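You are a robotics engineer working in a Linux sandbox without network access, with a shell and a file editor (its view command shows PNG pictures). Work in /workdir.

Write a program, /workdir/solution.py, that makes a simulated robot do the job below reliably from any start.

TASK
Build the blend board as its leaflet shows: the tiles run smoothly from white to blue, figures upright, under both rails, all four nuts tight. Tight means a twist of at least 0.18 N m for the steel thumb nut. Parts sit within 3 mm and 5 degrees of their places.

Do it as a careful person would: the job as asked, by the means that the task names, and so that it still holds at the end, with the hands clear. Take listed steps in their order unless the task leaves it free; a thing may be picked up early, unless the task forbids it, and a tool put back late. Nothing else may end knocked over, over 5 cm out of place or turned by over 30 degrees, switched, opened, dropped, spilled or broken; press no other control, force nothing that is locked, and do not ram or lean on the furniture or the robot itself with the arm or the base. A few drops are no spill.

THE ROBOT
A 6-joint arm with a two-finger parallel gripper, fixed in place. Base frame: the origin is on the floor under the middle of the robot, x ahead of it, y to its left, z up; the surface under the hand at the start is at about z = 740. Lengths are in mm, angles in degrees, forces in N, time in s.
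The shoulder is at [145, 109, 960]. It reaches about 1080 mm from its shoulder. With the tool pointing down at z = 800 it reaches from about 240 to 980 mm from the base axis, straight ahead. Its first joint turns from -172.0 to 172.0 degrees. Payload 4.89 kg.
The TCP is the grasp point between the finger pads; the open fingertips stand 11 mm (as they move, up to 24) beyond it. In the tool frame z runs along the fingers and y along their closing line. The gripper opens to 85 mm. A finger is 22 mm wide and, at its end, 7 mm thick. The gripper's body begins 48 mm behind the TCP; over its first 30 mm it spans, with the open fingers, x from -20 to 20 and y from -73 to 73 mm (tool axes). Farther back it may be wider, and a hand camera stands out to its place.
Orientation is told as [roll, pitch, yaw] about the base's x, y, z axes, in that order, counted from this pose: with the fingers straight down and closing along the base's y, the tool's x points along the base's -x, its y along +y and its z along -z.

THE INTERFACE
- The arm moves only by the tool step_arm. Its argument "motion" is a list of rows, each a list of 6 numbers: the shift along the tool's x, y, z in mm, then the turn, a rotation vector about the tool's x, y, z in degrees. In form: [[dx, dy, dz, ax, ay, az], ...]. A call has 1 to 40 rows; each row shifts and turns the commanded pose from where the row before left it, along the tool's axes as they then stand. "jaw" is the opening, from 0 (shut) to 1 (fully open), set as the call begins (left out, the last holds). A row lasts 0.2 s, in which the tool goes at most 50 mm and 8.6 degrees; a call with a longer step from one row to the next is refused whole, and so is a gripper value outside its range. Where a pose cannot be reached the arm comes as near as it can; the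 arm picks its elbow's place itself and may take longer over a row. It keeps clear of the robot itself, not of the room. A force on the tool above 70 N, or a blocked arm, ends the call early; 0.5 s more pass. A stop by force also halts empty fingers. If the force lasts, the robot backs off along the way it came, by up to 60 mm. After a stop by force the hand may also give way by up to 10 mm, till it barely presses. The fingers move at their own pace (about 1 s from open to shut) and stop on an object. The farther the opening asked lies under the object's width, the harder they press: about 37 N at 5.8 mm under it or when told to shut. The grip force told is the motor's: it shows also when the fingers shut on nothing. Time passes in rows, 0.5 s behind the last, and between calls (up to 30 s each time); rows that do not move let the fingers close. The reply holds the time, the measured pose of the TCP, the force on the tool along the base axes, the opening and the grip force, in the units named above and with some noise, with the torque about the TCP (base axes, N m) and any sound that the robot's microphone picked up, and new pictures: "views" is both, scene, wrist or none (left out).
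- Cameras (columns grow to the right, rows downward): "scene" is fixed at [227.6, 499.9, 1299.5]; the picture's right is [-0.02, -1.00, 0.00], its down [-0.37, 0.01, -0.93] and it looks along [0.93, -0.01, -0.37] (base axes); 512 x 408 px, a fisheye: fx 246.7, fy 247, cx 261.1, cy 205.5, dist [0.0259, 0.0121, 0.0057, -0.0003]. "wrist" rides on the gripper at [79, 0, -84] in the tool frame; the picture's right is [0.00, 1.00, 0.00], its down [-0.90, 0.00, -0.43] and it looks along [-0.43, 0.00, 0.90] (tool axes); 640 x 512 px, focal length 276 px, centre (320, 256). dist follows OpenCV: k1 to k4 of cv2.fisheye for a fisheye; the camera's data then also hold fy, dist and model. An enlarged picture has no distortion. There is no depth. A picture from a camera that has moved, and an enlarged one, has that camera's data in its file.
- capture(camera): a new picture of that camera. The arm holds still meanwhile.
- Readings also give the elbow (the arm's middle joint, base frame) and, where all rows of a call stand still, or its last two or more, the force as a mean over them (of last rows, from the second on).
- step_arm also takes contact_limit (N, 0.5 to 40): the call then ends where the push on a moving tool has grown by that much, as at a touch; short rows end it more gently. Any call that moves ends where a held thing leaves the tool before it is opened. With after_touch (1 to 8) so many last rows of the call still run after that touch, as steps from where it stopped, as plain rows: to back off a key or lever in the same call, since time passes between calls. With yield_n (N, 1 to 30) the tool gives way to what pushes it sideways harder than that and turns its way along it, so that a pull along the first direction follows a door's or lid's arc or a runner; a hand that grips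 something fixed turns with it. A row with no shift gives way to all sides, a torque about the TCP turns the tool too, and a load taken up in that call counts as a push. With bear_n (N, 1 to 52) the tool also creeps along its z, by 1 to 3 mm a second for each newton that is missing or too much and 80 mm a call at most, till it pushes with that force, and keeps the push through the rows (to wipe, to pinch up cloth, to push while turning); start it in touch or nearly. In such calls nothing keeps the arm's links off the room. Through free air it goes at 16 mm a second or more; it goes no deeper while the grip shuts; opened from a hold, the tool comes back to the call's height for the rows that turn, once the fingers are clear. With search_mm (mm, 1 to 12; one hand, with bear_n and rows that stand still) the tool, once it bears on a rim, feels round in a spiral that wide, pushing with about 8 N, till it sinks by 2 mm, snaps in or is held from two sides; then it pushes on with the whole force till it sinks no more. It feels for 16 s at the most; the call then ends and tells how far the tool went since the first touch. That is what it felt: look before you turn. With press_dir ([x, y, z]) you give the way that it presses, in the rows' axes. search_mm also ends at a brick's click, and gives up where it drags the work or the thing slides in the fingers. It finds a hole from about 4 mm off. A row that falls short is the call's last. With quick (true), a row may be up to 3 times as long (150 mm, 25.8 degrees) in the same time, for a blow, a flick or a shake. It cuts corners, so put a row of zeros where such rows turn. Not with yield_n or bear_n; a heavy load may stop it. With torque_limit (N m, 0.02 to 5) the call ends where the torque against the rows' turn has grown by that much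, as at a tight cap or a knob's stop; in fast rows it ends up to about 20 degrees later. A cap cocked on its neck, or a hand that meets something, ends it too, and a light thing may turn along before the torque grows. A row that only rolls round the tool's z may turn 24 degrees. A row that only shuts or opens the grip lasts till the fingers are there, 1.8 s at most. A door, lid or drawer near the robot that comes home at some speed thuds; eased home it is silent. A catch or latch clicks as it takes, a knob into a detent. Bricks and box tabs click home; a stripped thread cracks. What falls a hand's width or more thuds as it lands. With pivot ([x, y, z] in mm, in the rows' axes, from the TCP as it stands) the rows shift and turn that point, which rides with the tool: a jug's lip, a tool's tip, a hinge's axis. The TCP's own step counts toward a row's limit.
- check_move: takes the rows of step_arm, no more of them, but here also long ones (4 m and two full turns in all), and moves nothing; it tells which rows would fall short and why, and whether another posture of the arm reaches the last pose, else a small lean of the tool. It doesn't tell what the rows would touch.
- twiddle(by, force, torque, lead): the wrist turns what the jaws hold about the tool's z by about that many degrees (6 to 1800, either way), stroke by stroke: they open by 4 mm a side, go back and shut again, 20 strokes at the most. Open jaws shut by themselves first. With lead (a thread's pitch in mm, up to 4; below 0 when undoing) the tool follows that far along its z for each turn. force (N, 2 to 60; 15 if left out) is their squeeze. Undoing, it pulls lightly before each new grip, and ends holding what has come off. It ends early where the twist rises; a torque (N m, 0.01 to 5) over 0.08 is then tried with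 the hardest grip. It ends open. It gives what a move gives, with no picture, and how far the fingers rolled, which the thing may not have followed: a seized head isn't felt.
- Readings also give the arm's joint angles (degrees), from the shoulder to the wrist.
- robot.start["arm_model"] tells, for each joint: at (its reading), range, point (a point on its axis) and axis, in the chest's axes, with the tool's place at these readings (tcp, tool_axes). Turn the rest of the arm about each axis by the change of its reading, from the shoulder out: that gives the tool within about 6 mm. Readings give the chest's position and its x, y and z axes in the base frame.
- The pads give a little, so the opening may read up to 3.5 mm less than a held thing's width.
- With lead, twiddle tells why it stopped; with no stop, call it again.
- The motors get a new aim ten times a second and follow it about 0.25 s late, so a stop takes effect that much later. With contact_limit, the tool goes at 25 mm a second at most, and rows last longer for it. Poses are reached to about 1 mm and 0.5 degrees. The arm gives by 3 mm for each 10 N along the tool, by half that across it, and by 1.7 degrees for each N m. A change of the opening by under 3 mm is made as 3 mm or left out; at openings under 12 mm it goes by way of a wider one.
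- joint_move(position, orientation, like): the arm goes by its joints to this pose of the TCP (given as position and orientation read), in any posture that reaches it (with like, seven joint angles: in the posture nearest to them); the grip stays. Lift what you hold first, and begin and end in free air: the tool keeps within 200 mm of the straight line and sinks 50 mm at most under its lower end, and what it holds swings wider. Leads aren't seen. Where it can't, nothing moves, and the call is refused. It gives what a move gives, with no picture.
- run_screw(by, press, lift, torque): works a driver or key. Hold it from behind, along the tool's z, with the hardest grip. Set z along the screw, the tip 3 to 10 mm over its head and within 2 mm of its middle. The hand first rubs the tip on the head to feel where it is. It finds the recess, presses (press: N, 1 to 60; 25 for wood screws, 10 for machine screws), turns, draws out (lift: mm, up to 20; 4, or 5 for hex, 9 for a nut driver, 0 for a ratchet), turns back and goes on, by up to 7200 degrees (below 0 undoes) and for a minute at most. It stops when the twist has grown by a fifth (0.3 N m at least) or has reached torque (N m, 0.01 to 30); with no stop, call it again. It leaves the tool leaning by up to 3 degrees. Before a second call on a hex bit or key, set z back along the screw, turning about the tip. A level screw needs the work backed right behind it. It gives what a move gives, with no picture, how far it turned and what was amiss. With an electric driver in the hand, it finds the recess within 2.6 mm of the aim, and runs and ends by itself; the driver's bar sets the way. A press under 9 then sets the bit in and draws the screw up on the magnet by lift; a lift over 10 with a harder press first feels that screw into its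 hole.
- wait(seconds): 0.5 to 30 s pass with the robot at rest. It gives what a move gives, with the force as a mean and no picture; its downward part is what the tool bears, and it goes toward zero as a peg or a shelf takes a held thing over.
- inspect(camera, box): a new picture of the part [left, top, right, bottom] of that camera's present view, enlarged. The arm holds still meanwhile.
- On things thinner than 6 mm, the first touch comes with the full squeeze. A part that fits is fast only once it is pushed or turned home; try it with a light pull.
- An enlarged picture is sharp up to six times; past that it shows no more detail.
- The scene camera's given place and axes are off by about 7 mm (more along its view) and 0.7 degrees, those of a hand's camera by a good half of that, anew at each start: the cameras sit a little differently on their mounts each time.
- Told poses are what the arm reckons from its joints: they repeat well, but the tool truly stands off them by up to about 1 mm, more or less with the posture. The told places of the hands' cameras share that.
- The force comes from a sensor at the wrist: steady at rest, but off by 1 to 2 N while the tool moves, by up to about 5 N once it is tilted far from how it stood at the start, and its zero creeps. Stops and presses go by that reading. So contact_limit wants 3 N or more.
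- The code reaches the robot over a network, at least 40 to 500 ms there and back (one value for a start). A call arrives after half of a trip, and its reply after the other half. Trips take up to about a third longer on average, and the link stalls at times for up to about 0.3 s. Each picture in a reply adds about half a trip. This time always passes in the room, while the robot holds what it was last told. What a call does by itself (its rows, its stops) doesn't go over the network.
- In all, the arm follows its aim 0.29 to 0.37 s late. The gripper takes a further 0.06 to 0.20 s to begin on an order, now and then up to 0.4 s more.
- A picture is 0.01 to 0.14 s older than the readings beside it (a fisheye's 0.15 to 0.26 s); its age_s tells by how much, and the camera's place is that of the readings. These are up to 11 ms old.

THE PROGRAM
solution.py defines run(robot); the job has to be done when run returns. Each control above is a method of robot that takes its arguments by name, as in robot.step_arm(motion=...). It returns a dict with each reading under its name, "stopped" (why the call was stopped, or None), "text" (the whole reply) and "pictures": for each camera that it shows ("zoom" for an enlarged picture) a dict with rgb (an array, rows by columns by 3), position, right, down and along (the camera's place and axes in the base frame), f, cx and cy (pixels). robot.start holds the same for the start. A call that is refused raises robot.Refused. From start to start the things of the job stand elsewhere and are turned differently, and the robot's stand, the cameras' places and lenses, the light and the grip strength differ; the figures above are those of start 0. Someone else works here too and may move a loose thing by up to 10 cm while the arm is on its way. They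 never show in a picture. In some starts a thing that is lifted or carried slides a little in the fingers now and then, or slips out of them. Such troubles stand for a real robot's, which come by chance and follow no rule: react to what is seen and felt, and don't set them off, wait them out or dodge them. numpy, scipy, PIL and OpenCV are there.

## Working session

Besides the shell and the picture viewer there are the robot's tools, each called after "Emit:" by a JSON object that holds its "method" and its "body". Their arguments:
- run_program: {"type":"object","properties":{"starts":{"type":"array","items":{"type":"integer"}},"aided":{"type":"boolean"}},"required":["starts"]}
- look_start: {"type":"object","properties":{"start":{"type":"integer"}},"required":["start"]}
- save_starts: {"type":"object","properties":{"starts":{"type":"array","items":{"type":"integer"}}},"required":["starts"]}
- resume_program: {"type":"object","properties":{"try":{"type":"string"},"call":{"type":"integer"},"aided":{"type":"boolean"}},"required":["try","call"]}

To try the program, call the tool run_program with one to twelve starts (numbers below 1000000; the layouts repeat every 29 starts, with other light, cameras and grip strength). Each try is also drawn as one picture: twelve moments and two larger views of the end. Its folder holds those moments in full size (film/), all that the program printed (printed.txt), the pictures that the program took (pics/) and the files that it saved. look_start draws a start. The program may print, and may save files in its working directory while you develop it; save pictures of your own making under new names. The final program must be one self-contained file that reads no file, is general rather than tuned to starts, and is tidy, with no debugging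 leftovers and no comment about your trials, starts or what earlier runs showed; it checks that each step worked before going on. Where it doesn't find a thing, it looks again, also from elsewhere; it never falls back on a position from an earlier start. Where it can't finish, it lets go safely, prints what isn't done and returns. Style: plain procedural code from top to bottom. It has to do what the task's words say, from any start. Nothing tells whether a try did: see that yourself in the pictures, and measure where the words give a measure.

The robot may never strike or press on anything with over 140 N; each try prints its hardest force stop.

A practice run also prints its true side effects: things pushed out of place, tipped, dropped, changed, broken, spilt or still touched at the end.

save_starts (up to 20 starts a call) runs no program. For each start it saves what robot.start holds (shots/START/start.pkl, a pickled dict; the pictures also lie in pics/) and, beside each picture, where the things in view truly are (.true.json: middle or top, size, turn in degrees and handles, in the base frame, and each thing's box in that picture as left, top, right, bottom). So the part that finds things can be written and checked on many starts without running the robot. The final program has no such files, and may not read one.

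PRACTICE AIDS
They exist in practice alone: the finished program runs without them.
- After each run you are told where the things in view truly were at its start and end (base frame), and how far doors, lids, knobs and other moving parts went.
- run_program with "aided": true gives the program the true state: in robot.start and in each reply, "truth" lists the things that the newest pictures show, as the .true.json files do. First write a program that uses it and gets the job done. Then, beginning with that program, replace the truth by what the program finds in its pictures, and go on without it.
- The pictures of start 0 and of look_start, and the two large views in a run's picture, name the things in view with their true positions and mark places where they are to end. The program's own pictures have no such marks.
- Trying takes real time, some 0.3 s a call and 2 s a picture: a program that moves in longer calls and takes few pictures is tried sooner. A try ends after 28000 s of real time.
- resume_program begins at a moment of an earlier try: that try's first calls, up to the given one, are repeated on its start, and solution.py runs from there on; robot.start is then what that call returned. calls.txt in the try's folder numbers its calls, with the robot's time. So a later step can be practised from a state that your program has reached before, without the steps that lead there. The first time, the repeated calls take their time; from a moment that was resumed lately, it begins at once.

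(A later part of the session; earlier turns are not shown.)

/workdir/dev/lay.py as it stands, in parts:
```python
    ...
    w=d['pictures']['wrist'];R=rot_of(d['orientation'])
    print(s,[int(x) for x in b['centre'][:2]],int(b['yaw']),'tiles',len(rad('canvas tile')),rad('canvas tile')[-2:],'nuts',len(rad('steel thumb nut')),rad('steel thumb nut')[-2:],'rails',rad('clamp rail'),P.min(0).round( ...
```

View /tmp/a.png

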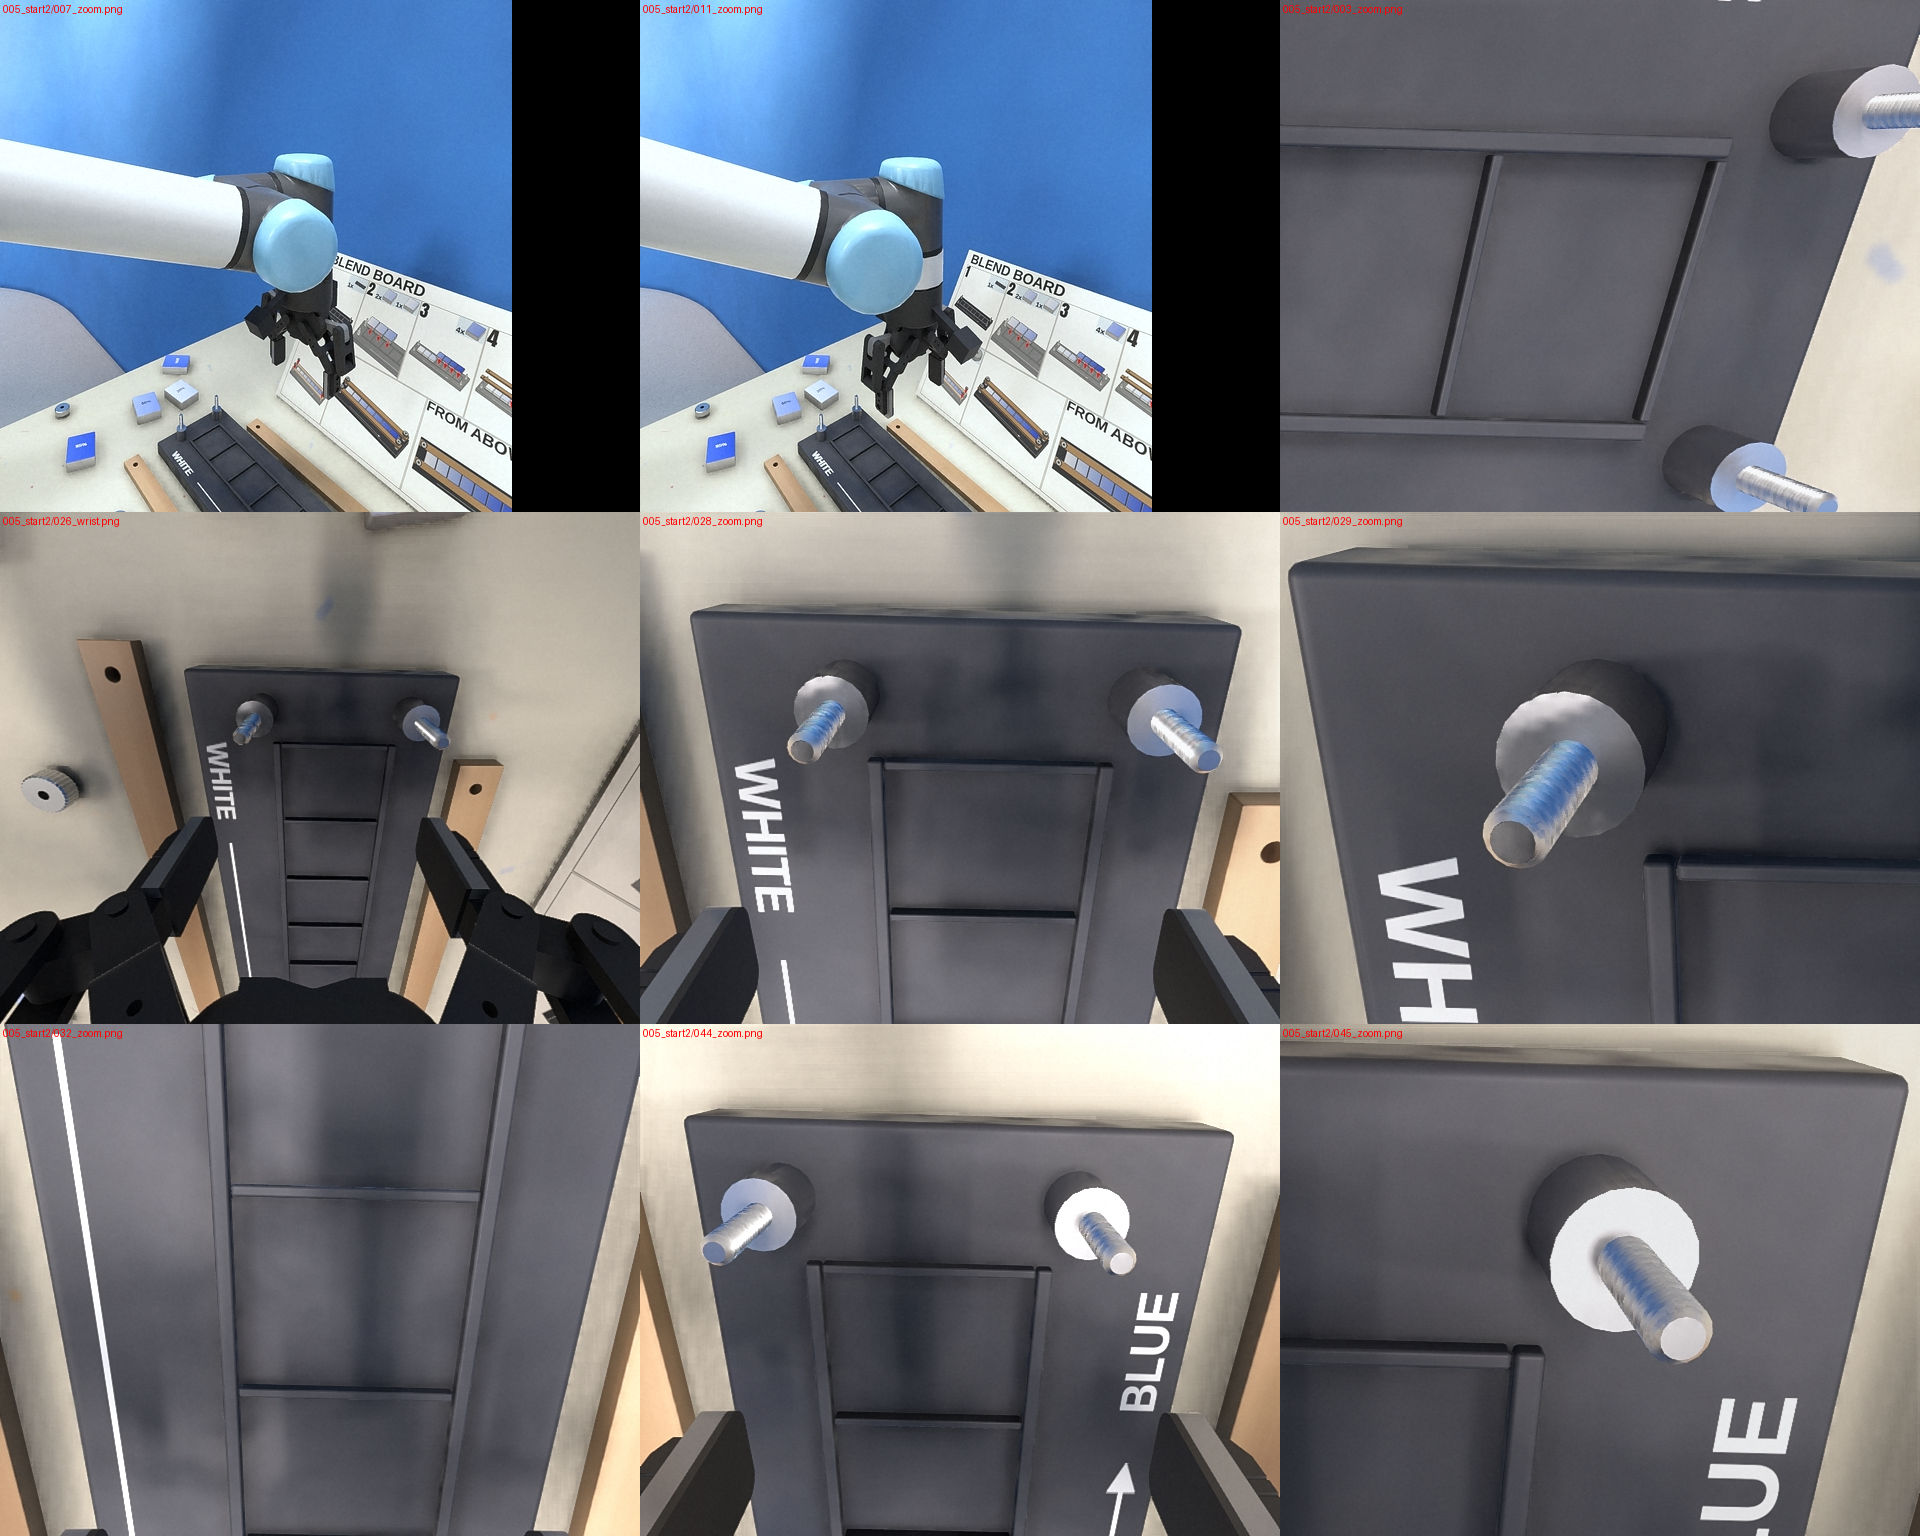

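```bash
cd /workdir; cat > dev/vis.py <<'EOF'
import numpy as np, cv2, json, glob
from PIL import Image
from scipy.spatial.transform import Rotation as Rot
from scipy.optimize import least_squares
def load(path):
    j=json.load(open(path.replace('.png','.json'))); j={k:(np.array(v,float) if isinstance(v,list) else v) for k,v in j.items()}
    j['rgb']=np.array(Image.open(path).convert('RGB')); j['name']=path.split('/')[-1]; return j
def cam(p,cal):
    R=Rot.from_matrix(np.stack([p['right'],p['down'],p['along']],1)).as_matrix()
    s=cal[6] if len(cal)>6 else 0
    return R@Rot.from_rotvec(cal[3:6],degrees=True).as_matrix(), p['position']+R@cal[:3], p['f']*(1+s/100)
def proj(p,cal,P):
    R,c,f=cam(p,cal); q=(np.asarray(P,float)-c)@R
    return np.stack([p['cx']-.5+f*q[...,0]/q[...,2],p['cy']-.5+f*q[...,1]/q[...,2]],-1)
def back(p,cal,uv,z):
    R,c,f=cam(p,cal); uv=np.asarray(uv,float); d=np.stack([(uv[...,0]-p['cx']+.5)/f,(uv[...,1]-p['cy']+.5)/f,np.ones(uv.shape[:-1])],-1)@R.T
    return c+d*((z-c[2])/d[...,2])[...,None]
def ortho(p,cal,c,yaw,w,h,res):
    a=np.radians(yaw);ex=np.array([np.cos(a),np.sin(a),0]);ey=np.array([-np.sin(a),np.cos(a),0])
    nx,ny=int(round(w/res)),int(round(h/res))
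    X,Y=np.meshgrid((np.arange(nx)-(nx-1)/2)*res,-(np.arange(ny)-(ny-1)/2)*res)
    uv=proj(p,cal,np.array(c,float)+X[...,None]*ex+Y[...,None]*ey).astype(np.float32)
    return cv2.remap(p['rgb'],uv[...,0],uv[...,1],cv2.INTER_CUBIC)
def peak(m):
    y,x=np.unravel_index(m.argmax(),m.shape)
    if not(0<x<m.shape[1]-1 and 0<y<m.shape[0]-1): return 0,0,0
    f=lambda a,b,c:(a-c)/(2*(a-2*b+c))
    return x+f(*m[y,x-1:x+2])-(m.shape[1]-1)/2,y+f(*m[y-1:y+2,x])-(m.shape[0]-1)/2,m[y,x]
EOF
cat > dev/cal1.py <<'EOF'
import sys; sys.path.insert(0,'dev')
from vis import *
pics=[load(f) for f in sorted(glob.glob('runs/005_start2/pics/*.png')) if 'scene' not in f and '007' not in f and '011' not in f]
yaw=-91; a=np.radians(yaw);ex=np.array([np.cos(a),np.sin(a),0]);ey=np.array([-np.sin(a),np.cos(a),0])
c=np.array([756,-141,756.])
cal=np.zeros(7)
ref=pics[1]
Image.fromarray(ortho(ref,cal,c,yaw,480,300,.3)).save('/tmp/a.png')
F=[(c+ex*-143+ey*-55,(56,16)),(c+ex*141+ey*-55,(46,16)),(c+ex*96+ey*-55,(24,16)),(c+ex*-100+ey*-55,(20,14)),
 (np.array([651,-126,750])+ex*183,(16,16)),(np.array([651,-126,750])-ex*183,(16,16))]
X=np.array([f[0] for f in F])
for it in range(4):
    obs=[]
    for k,(_,sz) in enumerate(F):
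        T=ortho(ref,cal,X[k],yaw,*sz,.2)[...,1].astype(np.float32)
        for i,p in enumerate(pics):
            m=16 if it==0 else 3
            I=ortho(p,cal,X[k],yaw,sz[0]+2*m,sz[1]+2*m,.2)[...,1].astype(np.float32)
            dx,dy,s=peak(cv2.matchTemplate(cv2.GaussianBlur(I,(0,0),3),cv2.GaussianBlur(T,(0,0),3),cv2.TM_CCOEFF_NORMED))
            if s>.92: obs.append((i,k,proj(p,cal,X[k]+ex*dx*.2-ey*dy*.2)))
    def res(x):
        Y=x[7:].reshape(-1,3)
        return np.concatenate([(back(pics[i],x[:7],uv,Y[k][2])-Y[k])[:2] for i,k,uv in obs]+[[x[6]*(100 if it<3 else 0)]])
    r=least_squares(res,np.r_[cal,X.ravel()],loss='soft_l1',f_scale=.3)
    print(len(obs),r.x[:7].round(3),np.sqrt((r.fun**2).mean()).round(3)); print(r.x[7:].reshape(-1,3).round(2))
    if it<3: cal=r.x[:7];X=r.x[7:].reshape(-1,3);fun=r.fun;ob=obs
for i,p in enumerate(pics): print(p['name'],[(k,*fun[2*j:2*j+2].round(2).tolist()) for j,(ii,k,_) in enumerate(ob) if ii==i])
np.save('/tmp/cal2.npy',cal)
EOF
python3 dev/cal1.py
```

```text
66 [ 1.183  0.866  3.174 -0.046 -0.007 -0.16  -0.   ] 3.763
[[ 706.82   -1.77  763.23]
 [ 702.56 -275.43  763.04]
 [ 703.13 -231.97  763.14]
 [ 706.12  -43.44  763.46]
 [ 639.86 -301.29  737.3 ]
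 [ 667.3    53.23  751.88]]
55 [ 1.371  0.631  3.103 -0.074 -0.043 -0.172  0.   ] 0.171
[[ 706.7    -1.99  763.28]
 [ 702.38 -275.5   762.92]
 [ 702.94 -231.97  763.02]
 [ 705.98  -43.67  763.34]
 [ 639.9  -286.23  740.02]
 [ 666.37   55.64  748.24]]
54 [ 1.3    0.538  3.125 -0.083 -0.026 -0.166  0.   ] 0.193
[[ 7.06650e+02 -2.11000e+00  7.63210e+02]
 [ 7.02340e+02 -2.75520e+02  7.62830e+02]
 [ 7.02880e+02 -2.31960e+02  7.62930e+02]
 [ 7.05920e+02 -4.38900e+01  7.63260e+02]
 [ 3.09919e+03  2.88180e+02  7.11420e+02]
 [ 6.64790e+02  5.98500e+01  7.42310e+02]]
54 [ 1.336  0.541  2.927 -0.083 -0.034 -0.165  0.086] 0.181
[[ 7.066500e+02 -2.270000e+00  7.632100e+02]
 [ 7.023200e+02 -2.755400e+02  7.628400e+02]
 [ 7.028400e+02 -2.319400e+02  7.629400e+02]
 [ 7.059200e+02 -4.415000e+01  7.632800e+02]
 [ 3.715428e+04  1.134710e+03 -1.934392e+04]
 [ 6.648900e+02  5.974000e+01  7.423700e+02]]
000_wrist.png [(0, -0.04, 0.01), (2, -0.11, -0.0), (3, 0.34, 0.81)]
002_wrist.png [(0, 0.01, 0.14), (1, 0.02, 0.03), (2, 0.03, 0.0), (3, 0.01, 0.24), (5, -0.03, 0.01)]
003_zoom.png []
004_zoom.png []
005_zoom.png []
006_zoom.png []
010_wrist.png [(0, -0.08, -0.1), (2, -0.1, 0.03), (3, -0.11, -0.32)]
013_wrist.png [(0, 0.09, -0.03), (1, -0.1, 0.14), (2, -0.07, 0.09), (3, 0.04, 0.31)]
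016_wrist.png [(0, 0.02, 0.15), (1, 0.05, 0.1), (2, 0.04, 0.05), (3, -0.01, 0.2)]
018_wrist.png [(0, -0.02, -0.12), (1, -0.11, -0.07), (2, -0.08, -0.16), (3, -0.08, -0.28)]
021_wrist.png [(1, 0.05, 0.28), (2, 0.08, 0.23), (3, -0.0, 0.06)]
024_wrist.png [(0, 0.27, -0.14), (1, 0.31, 0.03), (2, 0.32, -0.04), (3, 0.27, -0.06), (5, -0.15, 0.63)]
026_wrist.png [(3, -0.06, 0.07)]
028_zoom.png [(0, -0.13, -0.06), (3, -0.06, 0.03)]
029_zoom.png []
031_wrist.png [(1, 0.02, -0.06), (2, 0.03, 0.02), (3, -0.04, -0.48)]
032_zoom.png []
035_wrist.png [(0, -0.01, 0.23), (1, 0.04, 0.13), (2, 0.06, 0.05), (3, -0.05, 0.31)]
037_wrist.png [(0, -0.04, 0.18), (1, 0.08, -0.16), (2, 0.07, -0.1), (3, 0.02, -0.48)]
040_wrist.png [(0, -0.0, -0.23), (1, 0.03, -0.15), (2, 0.01, -0.12), (3, -0.09, -0.39), (5, 0.19, -0.76)]
042_wrist.png [(1, -0.19, -0.1), (2, -0.1, -0.05)]
044_zoom.png [(1, -0.2, -0.12), (2, -0.1, 0.03)]
045_zoom.png []
```

```bash
cd /workdir; cat > dev/m1.py <<'EOF'
import sys; sys.path.insert(0,'dev')
from vis import *
P=lambda n:load(glob.glob(f'runs/005_start2/pics/{n}*.png')[0])
cal=np.load('/tmp/cal2.npy')
yaw=-91;c=np.array([756,-141,763.])
ims=[ortho(P(n),cal,c,yaw,440,160,.25) for n in ('002','040')]
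z=np.max([ortho(P(n),cal,c,yaw,440,160,.25) for n in ('003','004','005','006','028','044')],0)
Image.fromarray(np.vstack(ims+[z])).save('/tmp/a.png')
EOF
python3 dev/m1.py
```

```text
(no output)
```

View /tmp/a.png

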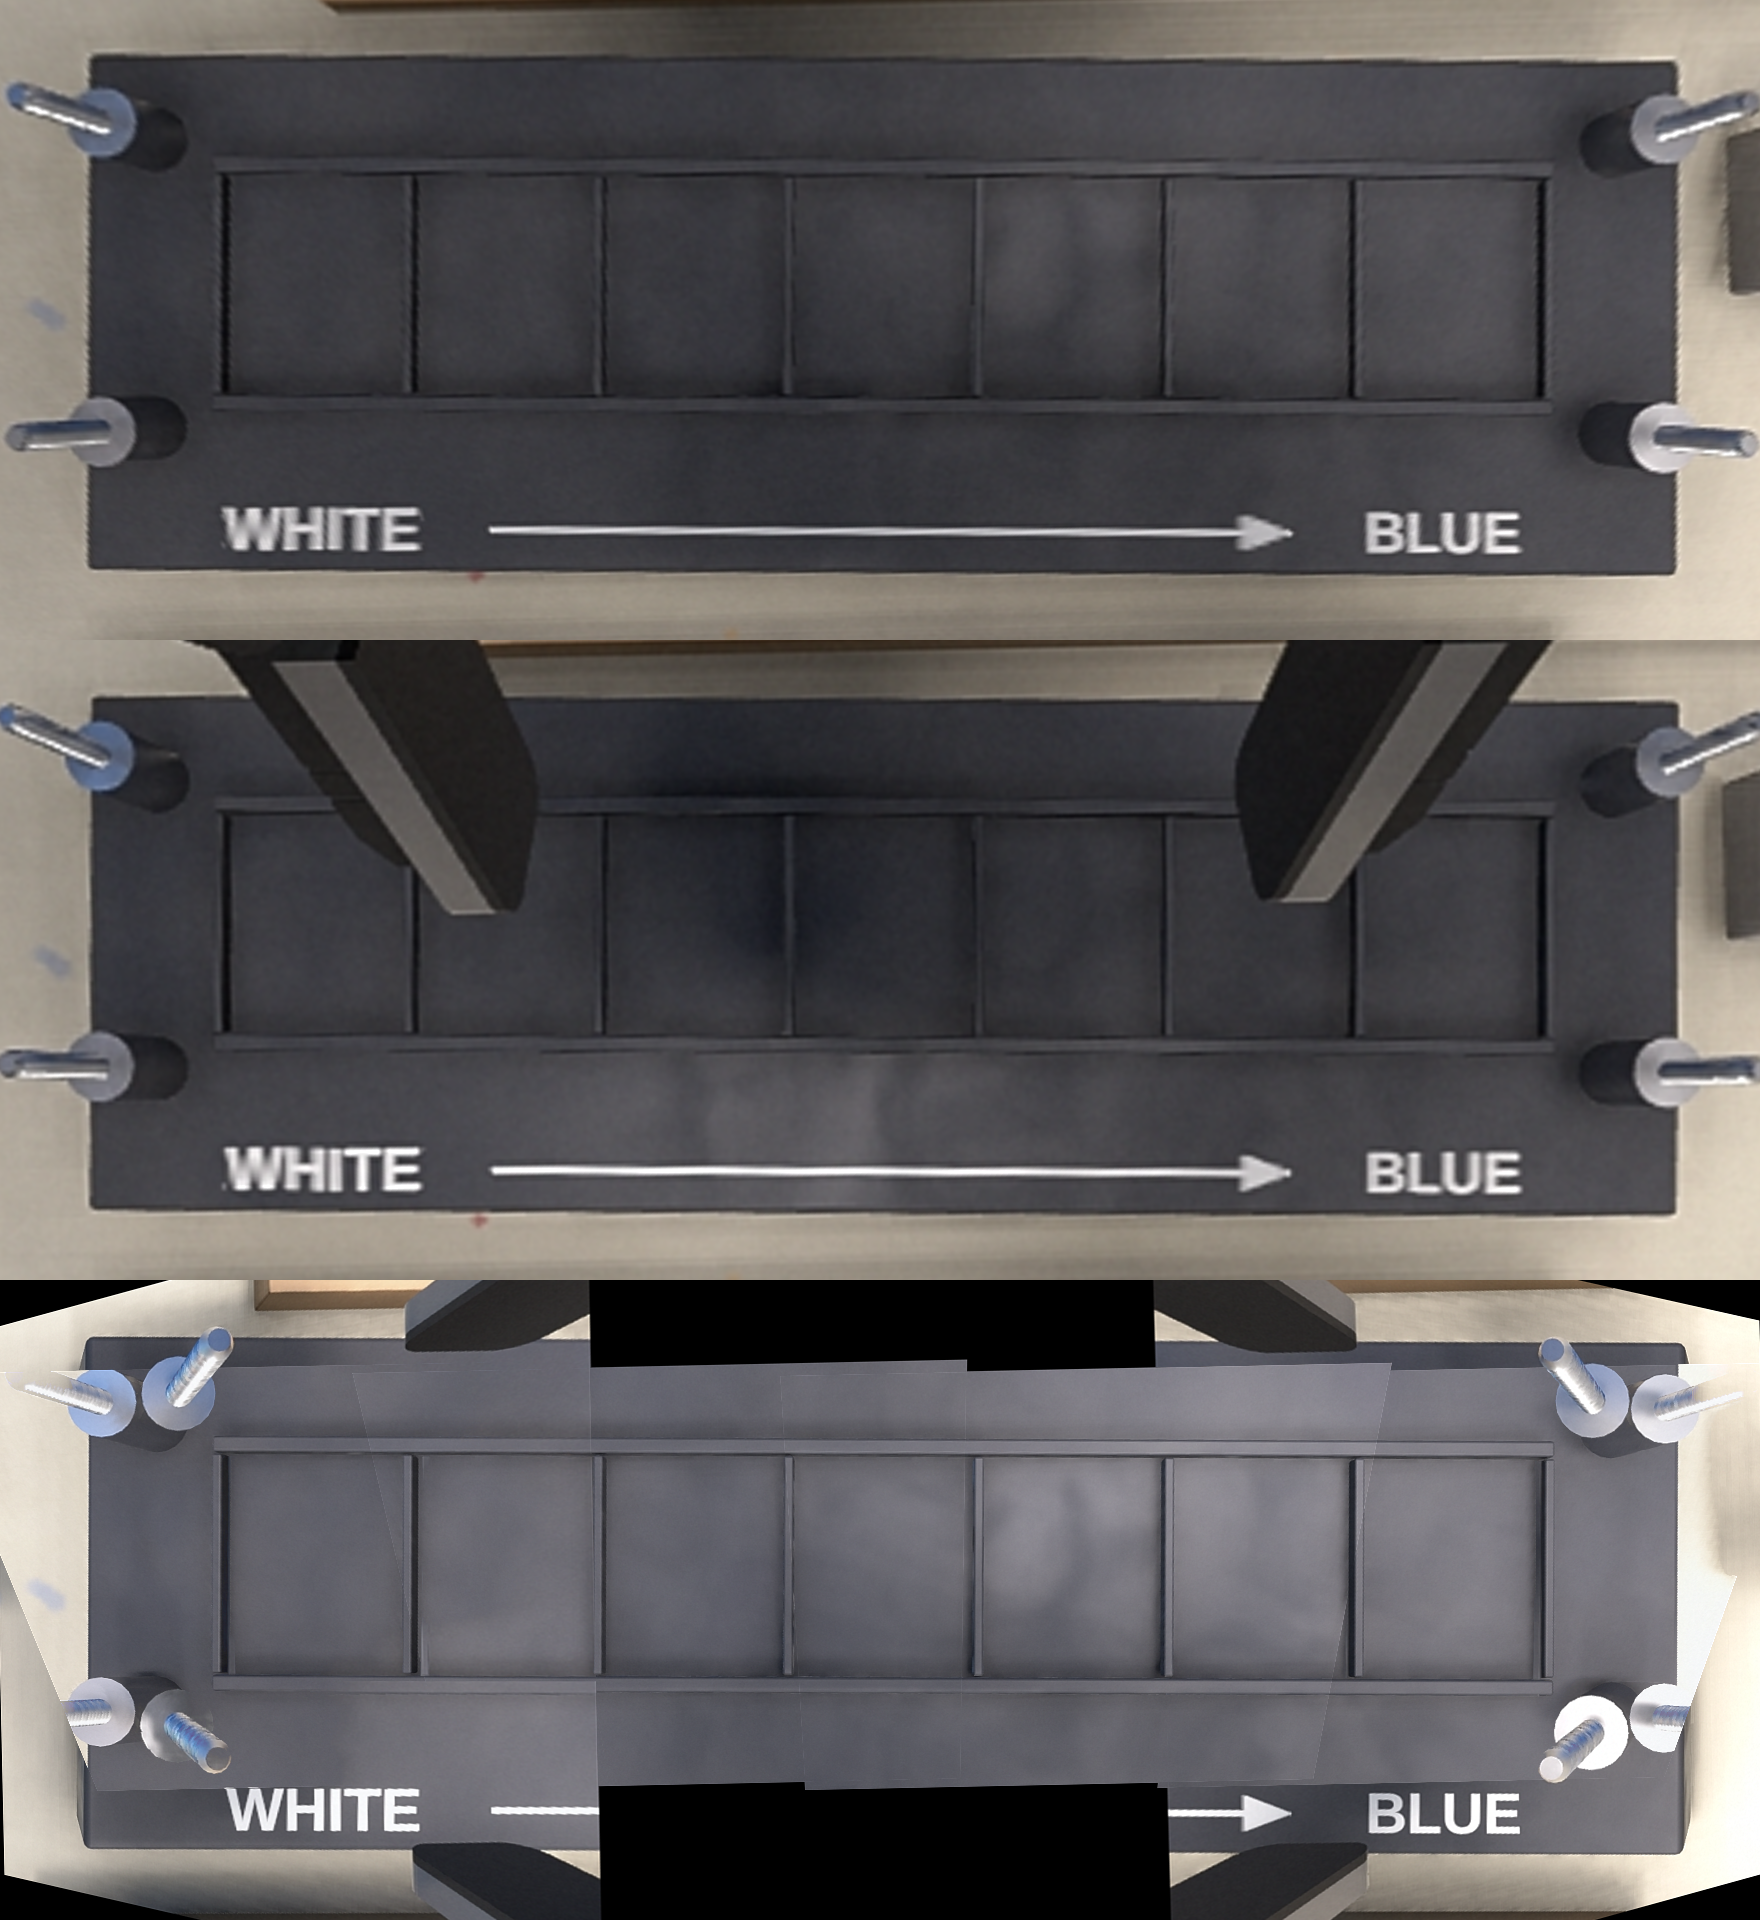

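```bash
cd /workdir; cat >> dev/vis.py <<'EOF'
from scipy import ndimage as ni
def sample(p,cal,P):
    uv=proj(p,cal,P)
    return np.stack([ni.map_coordinates(p['rgb'][...,k].astype(float),[uv[...,1],uv[...,0]],order=1,cval=np.nan) for k in range(3)],-1)
def circle(p,cal,c,r,rng=2.5,its=3):
    c=np.array(c,float)
    for it in range(its):
        a=np.radians(np.arange(0,360,4));n=np.stack([np.cos(a),np.sin(a),0*a],1)
        t=np.arange(-rng,rng,.03)
        I=sample(p,cal,c+n[:,None]*(r+t)[None,:,None])
        g=np.linalg.norm(ni.gaussian_filter1d(I,4,axis=1,order=1),axis=2); ok=np.isfinite(g).all(1)
        g=g[ok];n=n[ok];k=g.argmax(1);Q=(c+n*(r+t[k])[:,None])[:,:2]
        s=least_squares(lambda x:np.linalg.norm(Q-x[:2],axis=1)-x[2],[*c[:2],r],loss='cauchy',f_scale=.15)
        c[:2]=s.x[:2];r=s.x[2];rng=max(.4,rng/2)
    return c,r,(np.abs(s.fun)<.2).mean()
def tri(rays):
    A=np.zeros((3,3));b=np.zeros(3)
    for o,q in rays:
        d=(q-o)/np.linalg.norm(q-o);M=np.eye(3)-np.outer(d,d);A+=M;b+=M@o
    return np.linalg.solve(A,b)
EOF
cat > dev/m2.py <<'EOF'
import sys; sys.path.insert(0,'dev')
from vis import *
np.set_printoptions(precision=2,suppress=True,linewidth=150)
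P=lambda n:load(glob.glob(f'runs/005_start2/pics/{n}*.png')[0])
cal=np.load('/tmp/cal2.npy')
yaw=-91.2;c=np.array([757.2,-142,0.]);a=np.radians(yaw);E=np.array([[np.cos(a),np.sin(a),0],[-np.sin(a),np.cos(a),0],[0,0,1]])
B=lambda *p:c+np.array(p)@E
for sx,views in((-1,('003','028','002')),(1,('006','044','002'))):
  for y in (-28,42):
    z=779
    for it in range(2):
        rays=[]
        for v in views:
            p=P(v);q,r,s=circle(p,cal,B(sx*182,y,z),8);rays.append((cam(p,cal)[1],q))
            if it:print('  ',v,E@(q-c),round(r,2),round(s,2))
        X=tri(rays[:2]);z=X[2]
    print(E@(X-c))
for v,sx in(('029',-1),('045',1)):
    for z in (803,804,805):
        q,r,s=circle(P(v),cal,B(sx*182,-28,z),2,.8);print(v,E@(q-c),r,s)
EOF
python3 dev/m2.py
```

```text
   003 [-181.81  -28.9   781.38] 7.99 0.95
   028 [-181.84  -29.06  781.38] 7.95 0.87
   002 [-181.69  -28.94  781.38] 8.02 0.76
[-181.83  -28.98  781.38]
   003 [-181.84   43.    781.32] 7.98 0.92
   028 [-181.77   42.64  781.32] 7.98 0.96
   002 [-181.81   43.03  781.32] 7.97 0.64
[-181.78   42.83  781.32]
   006 [181.92 -29.08 780.56] 8.03 0.94
   044 [181.97 -29.33 780.56] 8.06 0.93
   002 [182.01 -29.1  780.56] 8.11 0.68
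[181.95 -29.2  780.56]
   006 [181.97  42.95 780.57] 8.0 0.91
   044 [181.94  42.8  780.57] 8.05 0.92
   002 [181.93  42.83 780.57] 8.01 0.8
[181.94  42.87 780.58]
029 [-181.91  -27.71  803.  ] 2.021315252890297 0.7666666666666667
029 [-182.07  -27.49  804.  ] 1.9370918954502834 0.7666666666666667
029 [-181.58  -28.28  805.  ] 2.182821558558156 0.8111111111111111
045 [182.15 -27.89 803.  ] 2.0635977916238195 0.7111111111111111
045 [182.34 -28.1  804.  ] 2.2477608328414584 0.7444444444444445
045 [181.97 -28.17 805.  ] 2.0621028572807285 0.6111111111111112
```

```bash
cd /workdir; cat > dev/m3.py <<'EOF'
import sys; sys.path.insert(0,'dev')
from vis import *
import matplotlib; matplotlib.use('Agg'); import matplotlib.pyplot as plt
EOF
python3 dev/m3.py; cat > dev/m3.py <<'EOF'
import sys; sys.path.insert(0,'dev')
from vis import *
from PIL import ImageDraw
np.set_printoptions(precision=2,suppress=True,linewidth=190)
P=lambda n:load(glob.glob(f'runs/005_start2/pics/{n}*.png')[0])
cal=np.load('/tmp/cal2.npy')
yaw=-91.2;c=np.array([757.2,-142,0.]);a=np.radians(yaw);E=np.array([[np.cos(a),np.sin(a),0],[-np.sin(a),np.cos(a),0],[0,0,1]])
c=c+np.array([0.06,6.99,763])@E; yaw-=0.018
a=np.radians(yaw);E=np.array([[np.cos(a),np.sin(a),0],[-np.sin(a),np.cos(a),0],[0,0,1]])
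B=lambda *p:c+np.array(p)@E
def edges(v,p0,p1,across,thr,z=0):
    p0=np.array([*p0,z],float);p1=np.array([*p1,z],float);L=np.linalg.norm(p1-p0);d=(p1-p0)/L;n=np.array([-d[1],d[0],0])
    t=np.arange(0,L,.02)
    Q=p0+t[:,None,None]*d+np.linspace(-across/2,across/2,41)[None,:,None]*n
    I=np.nanmean(sample(P(v),cal,c+Q@E)[...,1],1);g=ni.gaussian_filter1d(I,5,order=1)*50
    k=[i for i in range(1,len(g)-1) if abs(g[i])>thr and abs(g[i])==np.abs(g[max(0,i-12):i+12]).max()]
    ax=np.abs(d).argmax()
    print(v,p0[:2],p1[:2],' '.join(f"{(p0+t[i]*d)[ax]:.2f}{'+' if g[i]>0 else '-'}" for i in k))
edges('004',(-80,0),(0,0),40,15);edges('005',(0,0),(80,0),40,15);edges('003',(-175,0),(-110,0),40,15);edges('006',(110,0),(175,0),40,15)
edges('028',(-210,0),(-110,0),40,15);edges('044',(110,0),(210,0),40,15);edges('032',(-120,0),(0,0),40,15)
edges('004',(-47,-40),(-47,40),30,12);edges('032',(-47,-80),(-47,70),30,12);edges('028',(-141,-80),(-141,70),30,12);edges('044',(141,-80),(141,70),30,12)
edges('002',(0,-80),(0,70),30,30)
ims=[]
for v,x in(('028',-130),('044',125)):
    I=Image.fromarray(ortho(P(v),cal,B(x,-61,0),yaw,85,18,.05));d=ImageDraw.Draw(I)
    for X in range(x-40,x+41,5): u=(X-x)/.05+849.5; d.line([u,0,u,25],fill='red');d.text((u+2,0),str(X),fill='yellow')
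    for Y in range(-69,-52,2): w=-(Y+61)/.05+179.5; d.line([0,w,25,w],fill='red');d.text((28,w-5),str(Y),fill='yellow')
    ims.append(np.array(I))
Image.fromarray(np.vstack(ims)).save('/tmp/a.png')
edges('028',(-168,-63.2),(-110,-63.2),1,60);edges('028',(-105,-61),(-90,-61),.6,60);edges('044',(115,-63),(165,-63),1,60);edges('044',(85,-63.5),(105,-63.5),.6,60);edges('044',(85,-58.5),(105,-58.5),.6,60)
edges('028',(-119,-70),(-119,-52),2,60);edges('044',(156,-70),(156,-52),2,60);edges('044',(91,-70),(91,-52),.2,60);edges('044',(98,-70),(98,-52),.2,60)
print(cam(P('004'),cal)[1]@E.T-c@E.T,cam(P('028'),cal)[1]@E.T-c@E.T,cam(P('032'),cal)[1]@E.T-c@E.T,cam(P('044'),cal)[1]@E.T-c@E.T)
EOF
python3 dev/m3.py 2>&1 | grep -v -i warn
```

```text
  I=np.nanmean(sample(P(v),cal,c+Q@E)[...,1],1);g=ni.gaussian_filter1d(I,5,order=1)*50
004 [-80.   0.] [0. 0.] -72.86- -72.42+ -70.66- -69.52+ -24.78+ -23.10- -22.60+
005 [0. 0.] [80.  0.] 20.92- 22.80+ 24.44- 24.86+ 68.00- 69.12- 70.32+ 72.02- 72.42+
003 [-175.    0.] [-110.    0.] -167.80+ -166.46+ -166.00- -163.60+ -120.48- -120.10+ -118.30- -116.56+
006 [110.   0.] [175.   0.] 114.90- 116.10- 117.90+ 119.62- 119.98+ 161.86- 163.04- 165.48+ 167.20- 167.56+
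028 [-210.    0.] [-110.    0.] -203.72- -202.88- -201.64- -199.94- -198.16+ -165.42- -164.06+ -162.16- -118.54- -115.78+ -113.60+
044 [110.   0.] [210.   0.] 113.74+ 116.08- 118.68+ 162.34+ 164.20- 165.64+ 198.70- 200.16+ 201.80+ 202.92+
032 [-120.    0.] [0. 0.] -100.42+ -71.30- -70.82+ -69.16- -68.76+ -24.34- -22.96+ -20.98-
004 [-47. -40.] [-47.  40.] -31.24+ -28.10- -27.54+ 27.60- 28.38+ 29.06- 31.68- 32.20+
032 [-47. -80.] [-47.  70.] -71.08- -61.94+ -60.32- -32.16- -31.78+ -28.66- -27.64+ 27.50- 28.50+ 29.22- 31.84- 55.94- 56.96+ 64.72- 65.88-
028 [-141.  -80.] [-141.   70.] -71.18- -70.10+ -66.44+ -62.04+ -60.10- -57.74+ -55.92- -32.24- -31.72+ -28.64- -27.80+ 27.38- 28.42+ 31.70- 55.88- 56.78+ 62.42- 63.86- 68.46+
044 [141. -80.] [141.  70.] -71.14- -66.02+ -64.32- -61.84+ -61.04- -60.10- -57.80+ -56.08- -31.94+ -28.60- -28.04+ 27.36- 28.40+ 31.68- 55.78- 56.82+ 67.94- 69.48-
002 [  0. -80.] [ 0. 70.] -71.48- -61.88+ -60.24- -28.12-
028 [-168.   -63.2] [-110.   -63.2] -162.58+ -160.42- -159.86+ -158.14- -155.96+ -154.18- -153.80+ -151.74- -148.88+ -146.52- -142.34+ -139.90- -138.12+ -135.54- -131.52+ -128.88- -124.82+ -122.10-
028 [-105.  -61.] [-90. -61.] -98.02+
044 [115. -63.] [165. -63.] 121.44+ 123.58- 128.06+ 130.40- 131.76+ 134.08- 140.52+ 142.82- 146.84+ 149.08- 150.84+ 153.22-
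044 [ 85.  -63.5] [105.  -63.5] 89.58+ 90.34+ 96.16- 96.86-
044 [ 85.  -58.5] [105.  -58.5] 89.42+ 90.20+ 95.12- 96.00-
028 [-119.  -70.] [-119.  -52.] -66.48+ -64.62- -62.08+ -60.20- -57.76+ -55.90-
044 [156. -70.] [156. -52.] -66.02+ -64.30- -61.88+ -60.12- -57.78+ -56.08-
044 [ 91. -70.] [ 91. -52.] -65.64+ -56.80-
044 [ 98. -70.] [ 98. -52.] -68.90+ -62.94+ -59.52-
[  0.07 -22.86 259.12] [-215.13   -9.25  133.92] [-75.32  -7.98 133.52] [215.16  -6.72 134.1 ]Traceback (most recent call last):
  File "/workdir/dev/m3.py", line 3, in <module>
    import matplotlib; matplotlib.use('Agg'); import matplotlib.pyplot as plt
    ^^^^^^^^^^^^^^^^^
ModuleNotFoundError: No module named 'matplotlib'
```

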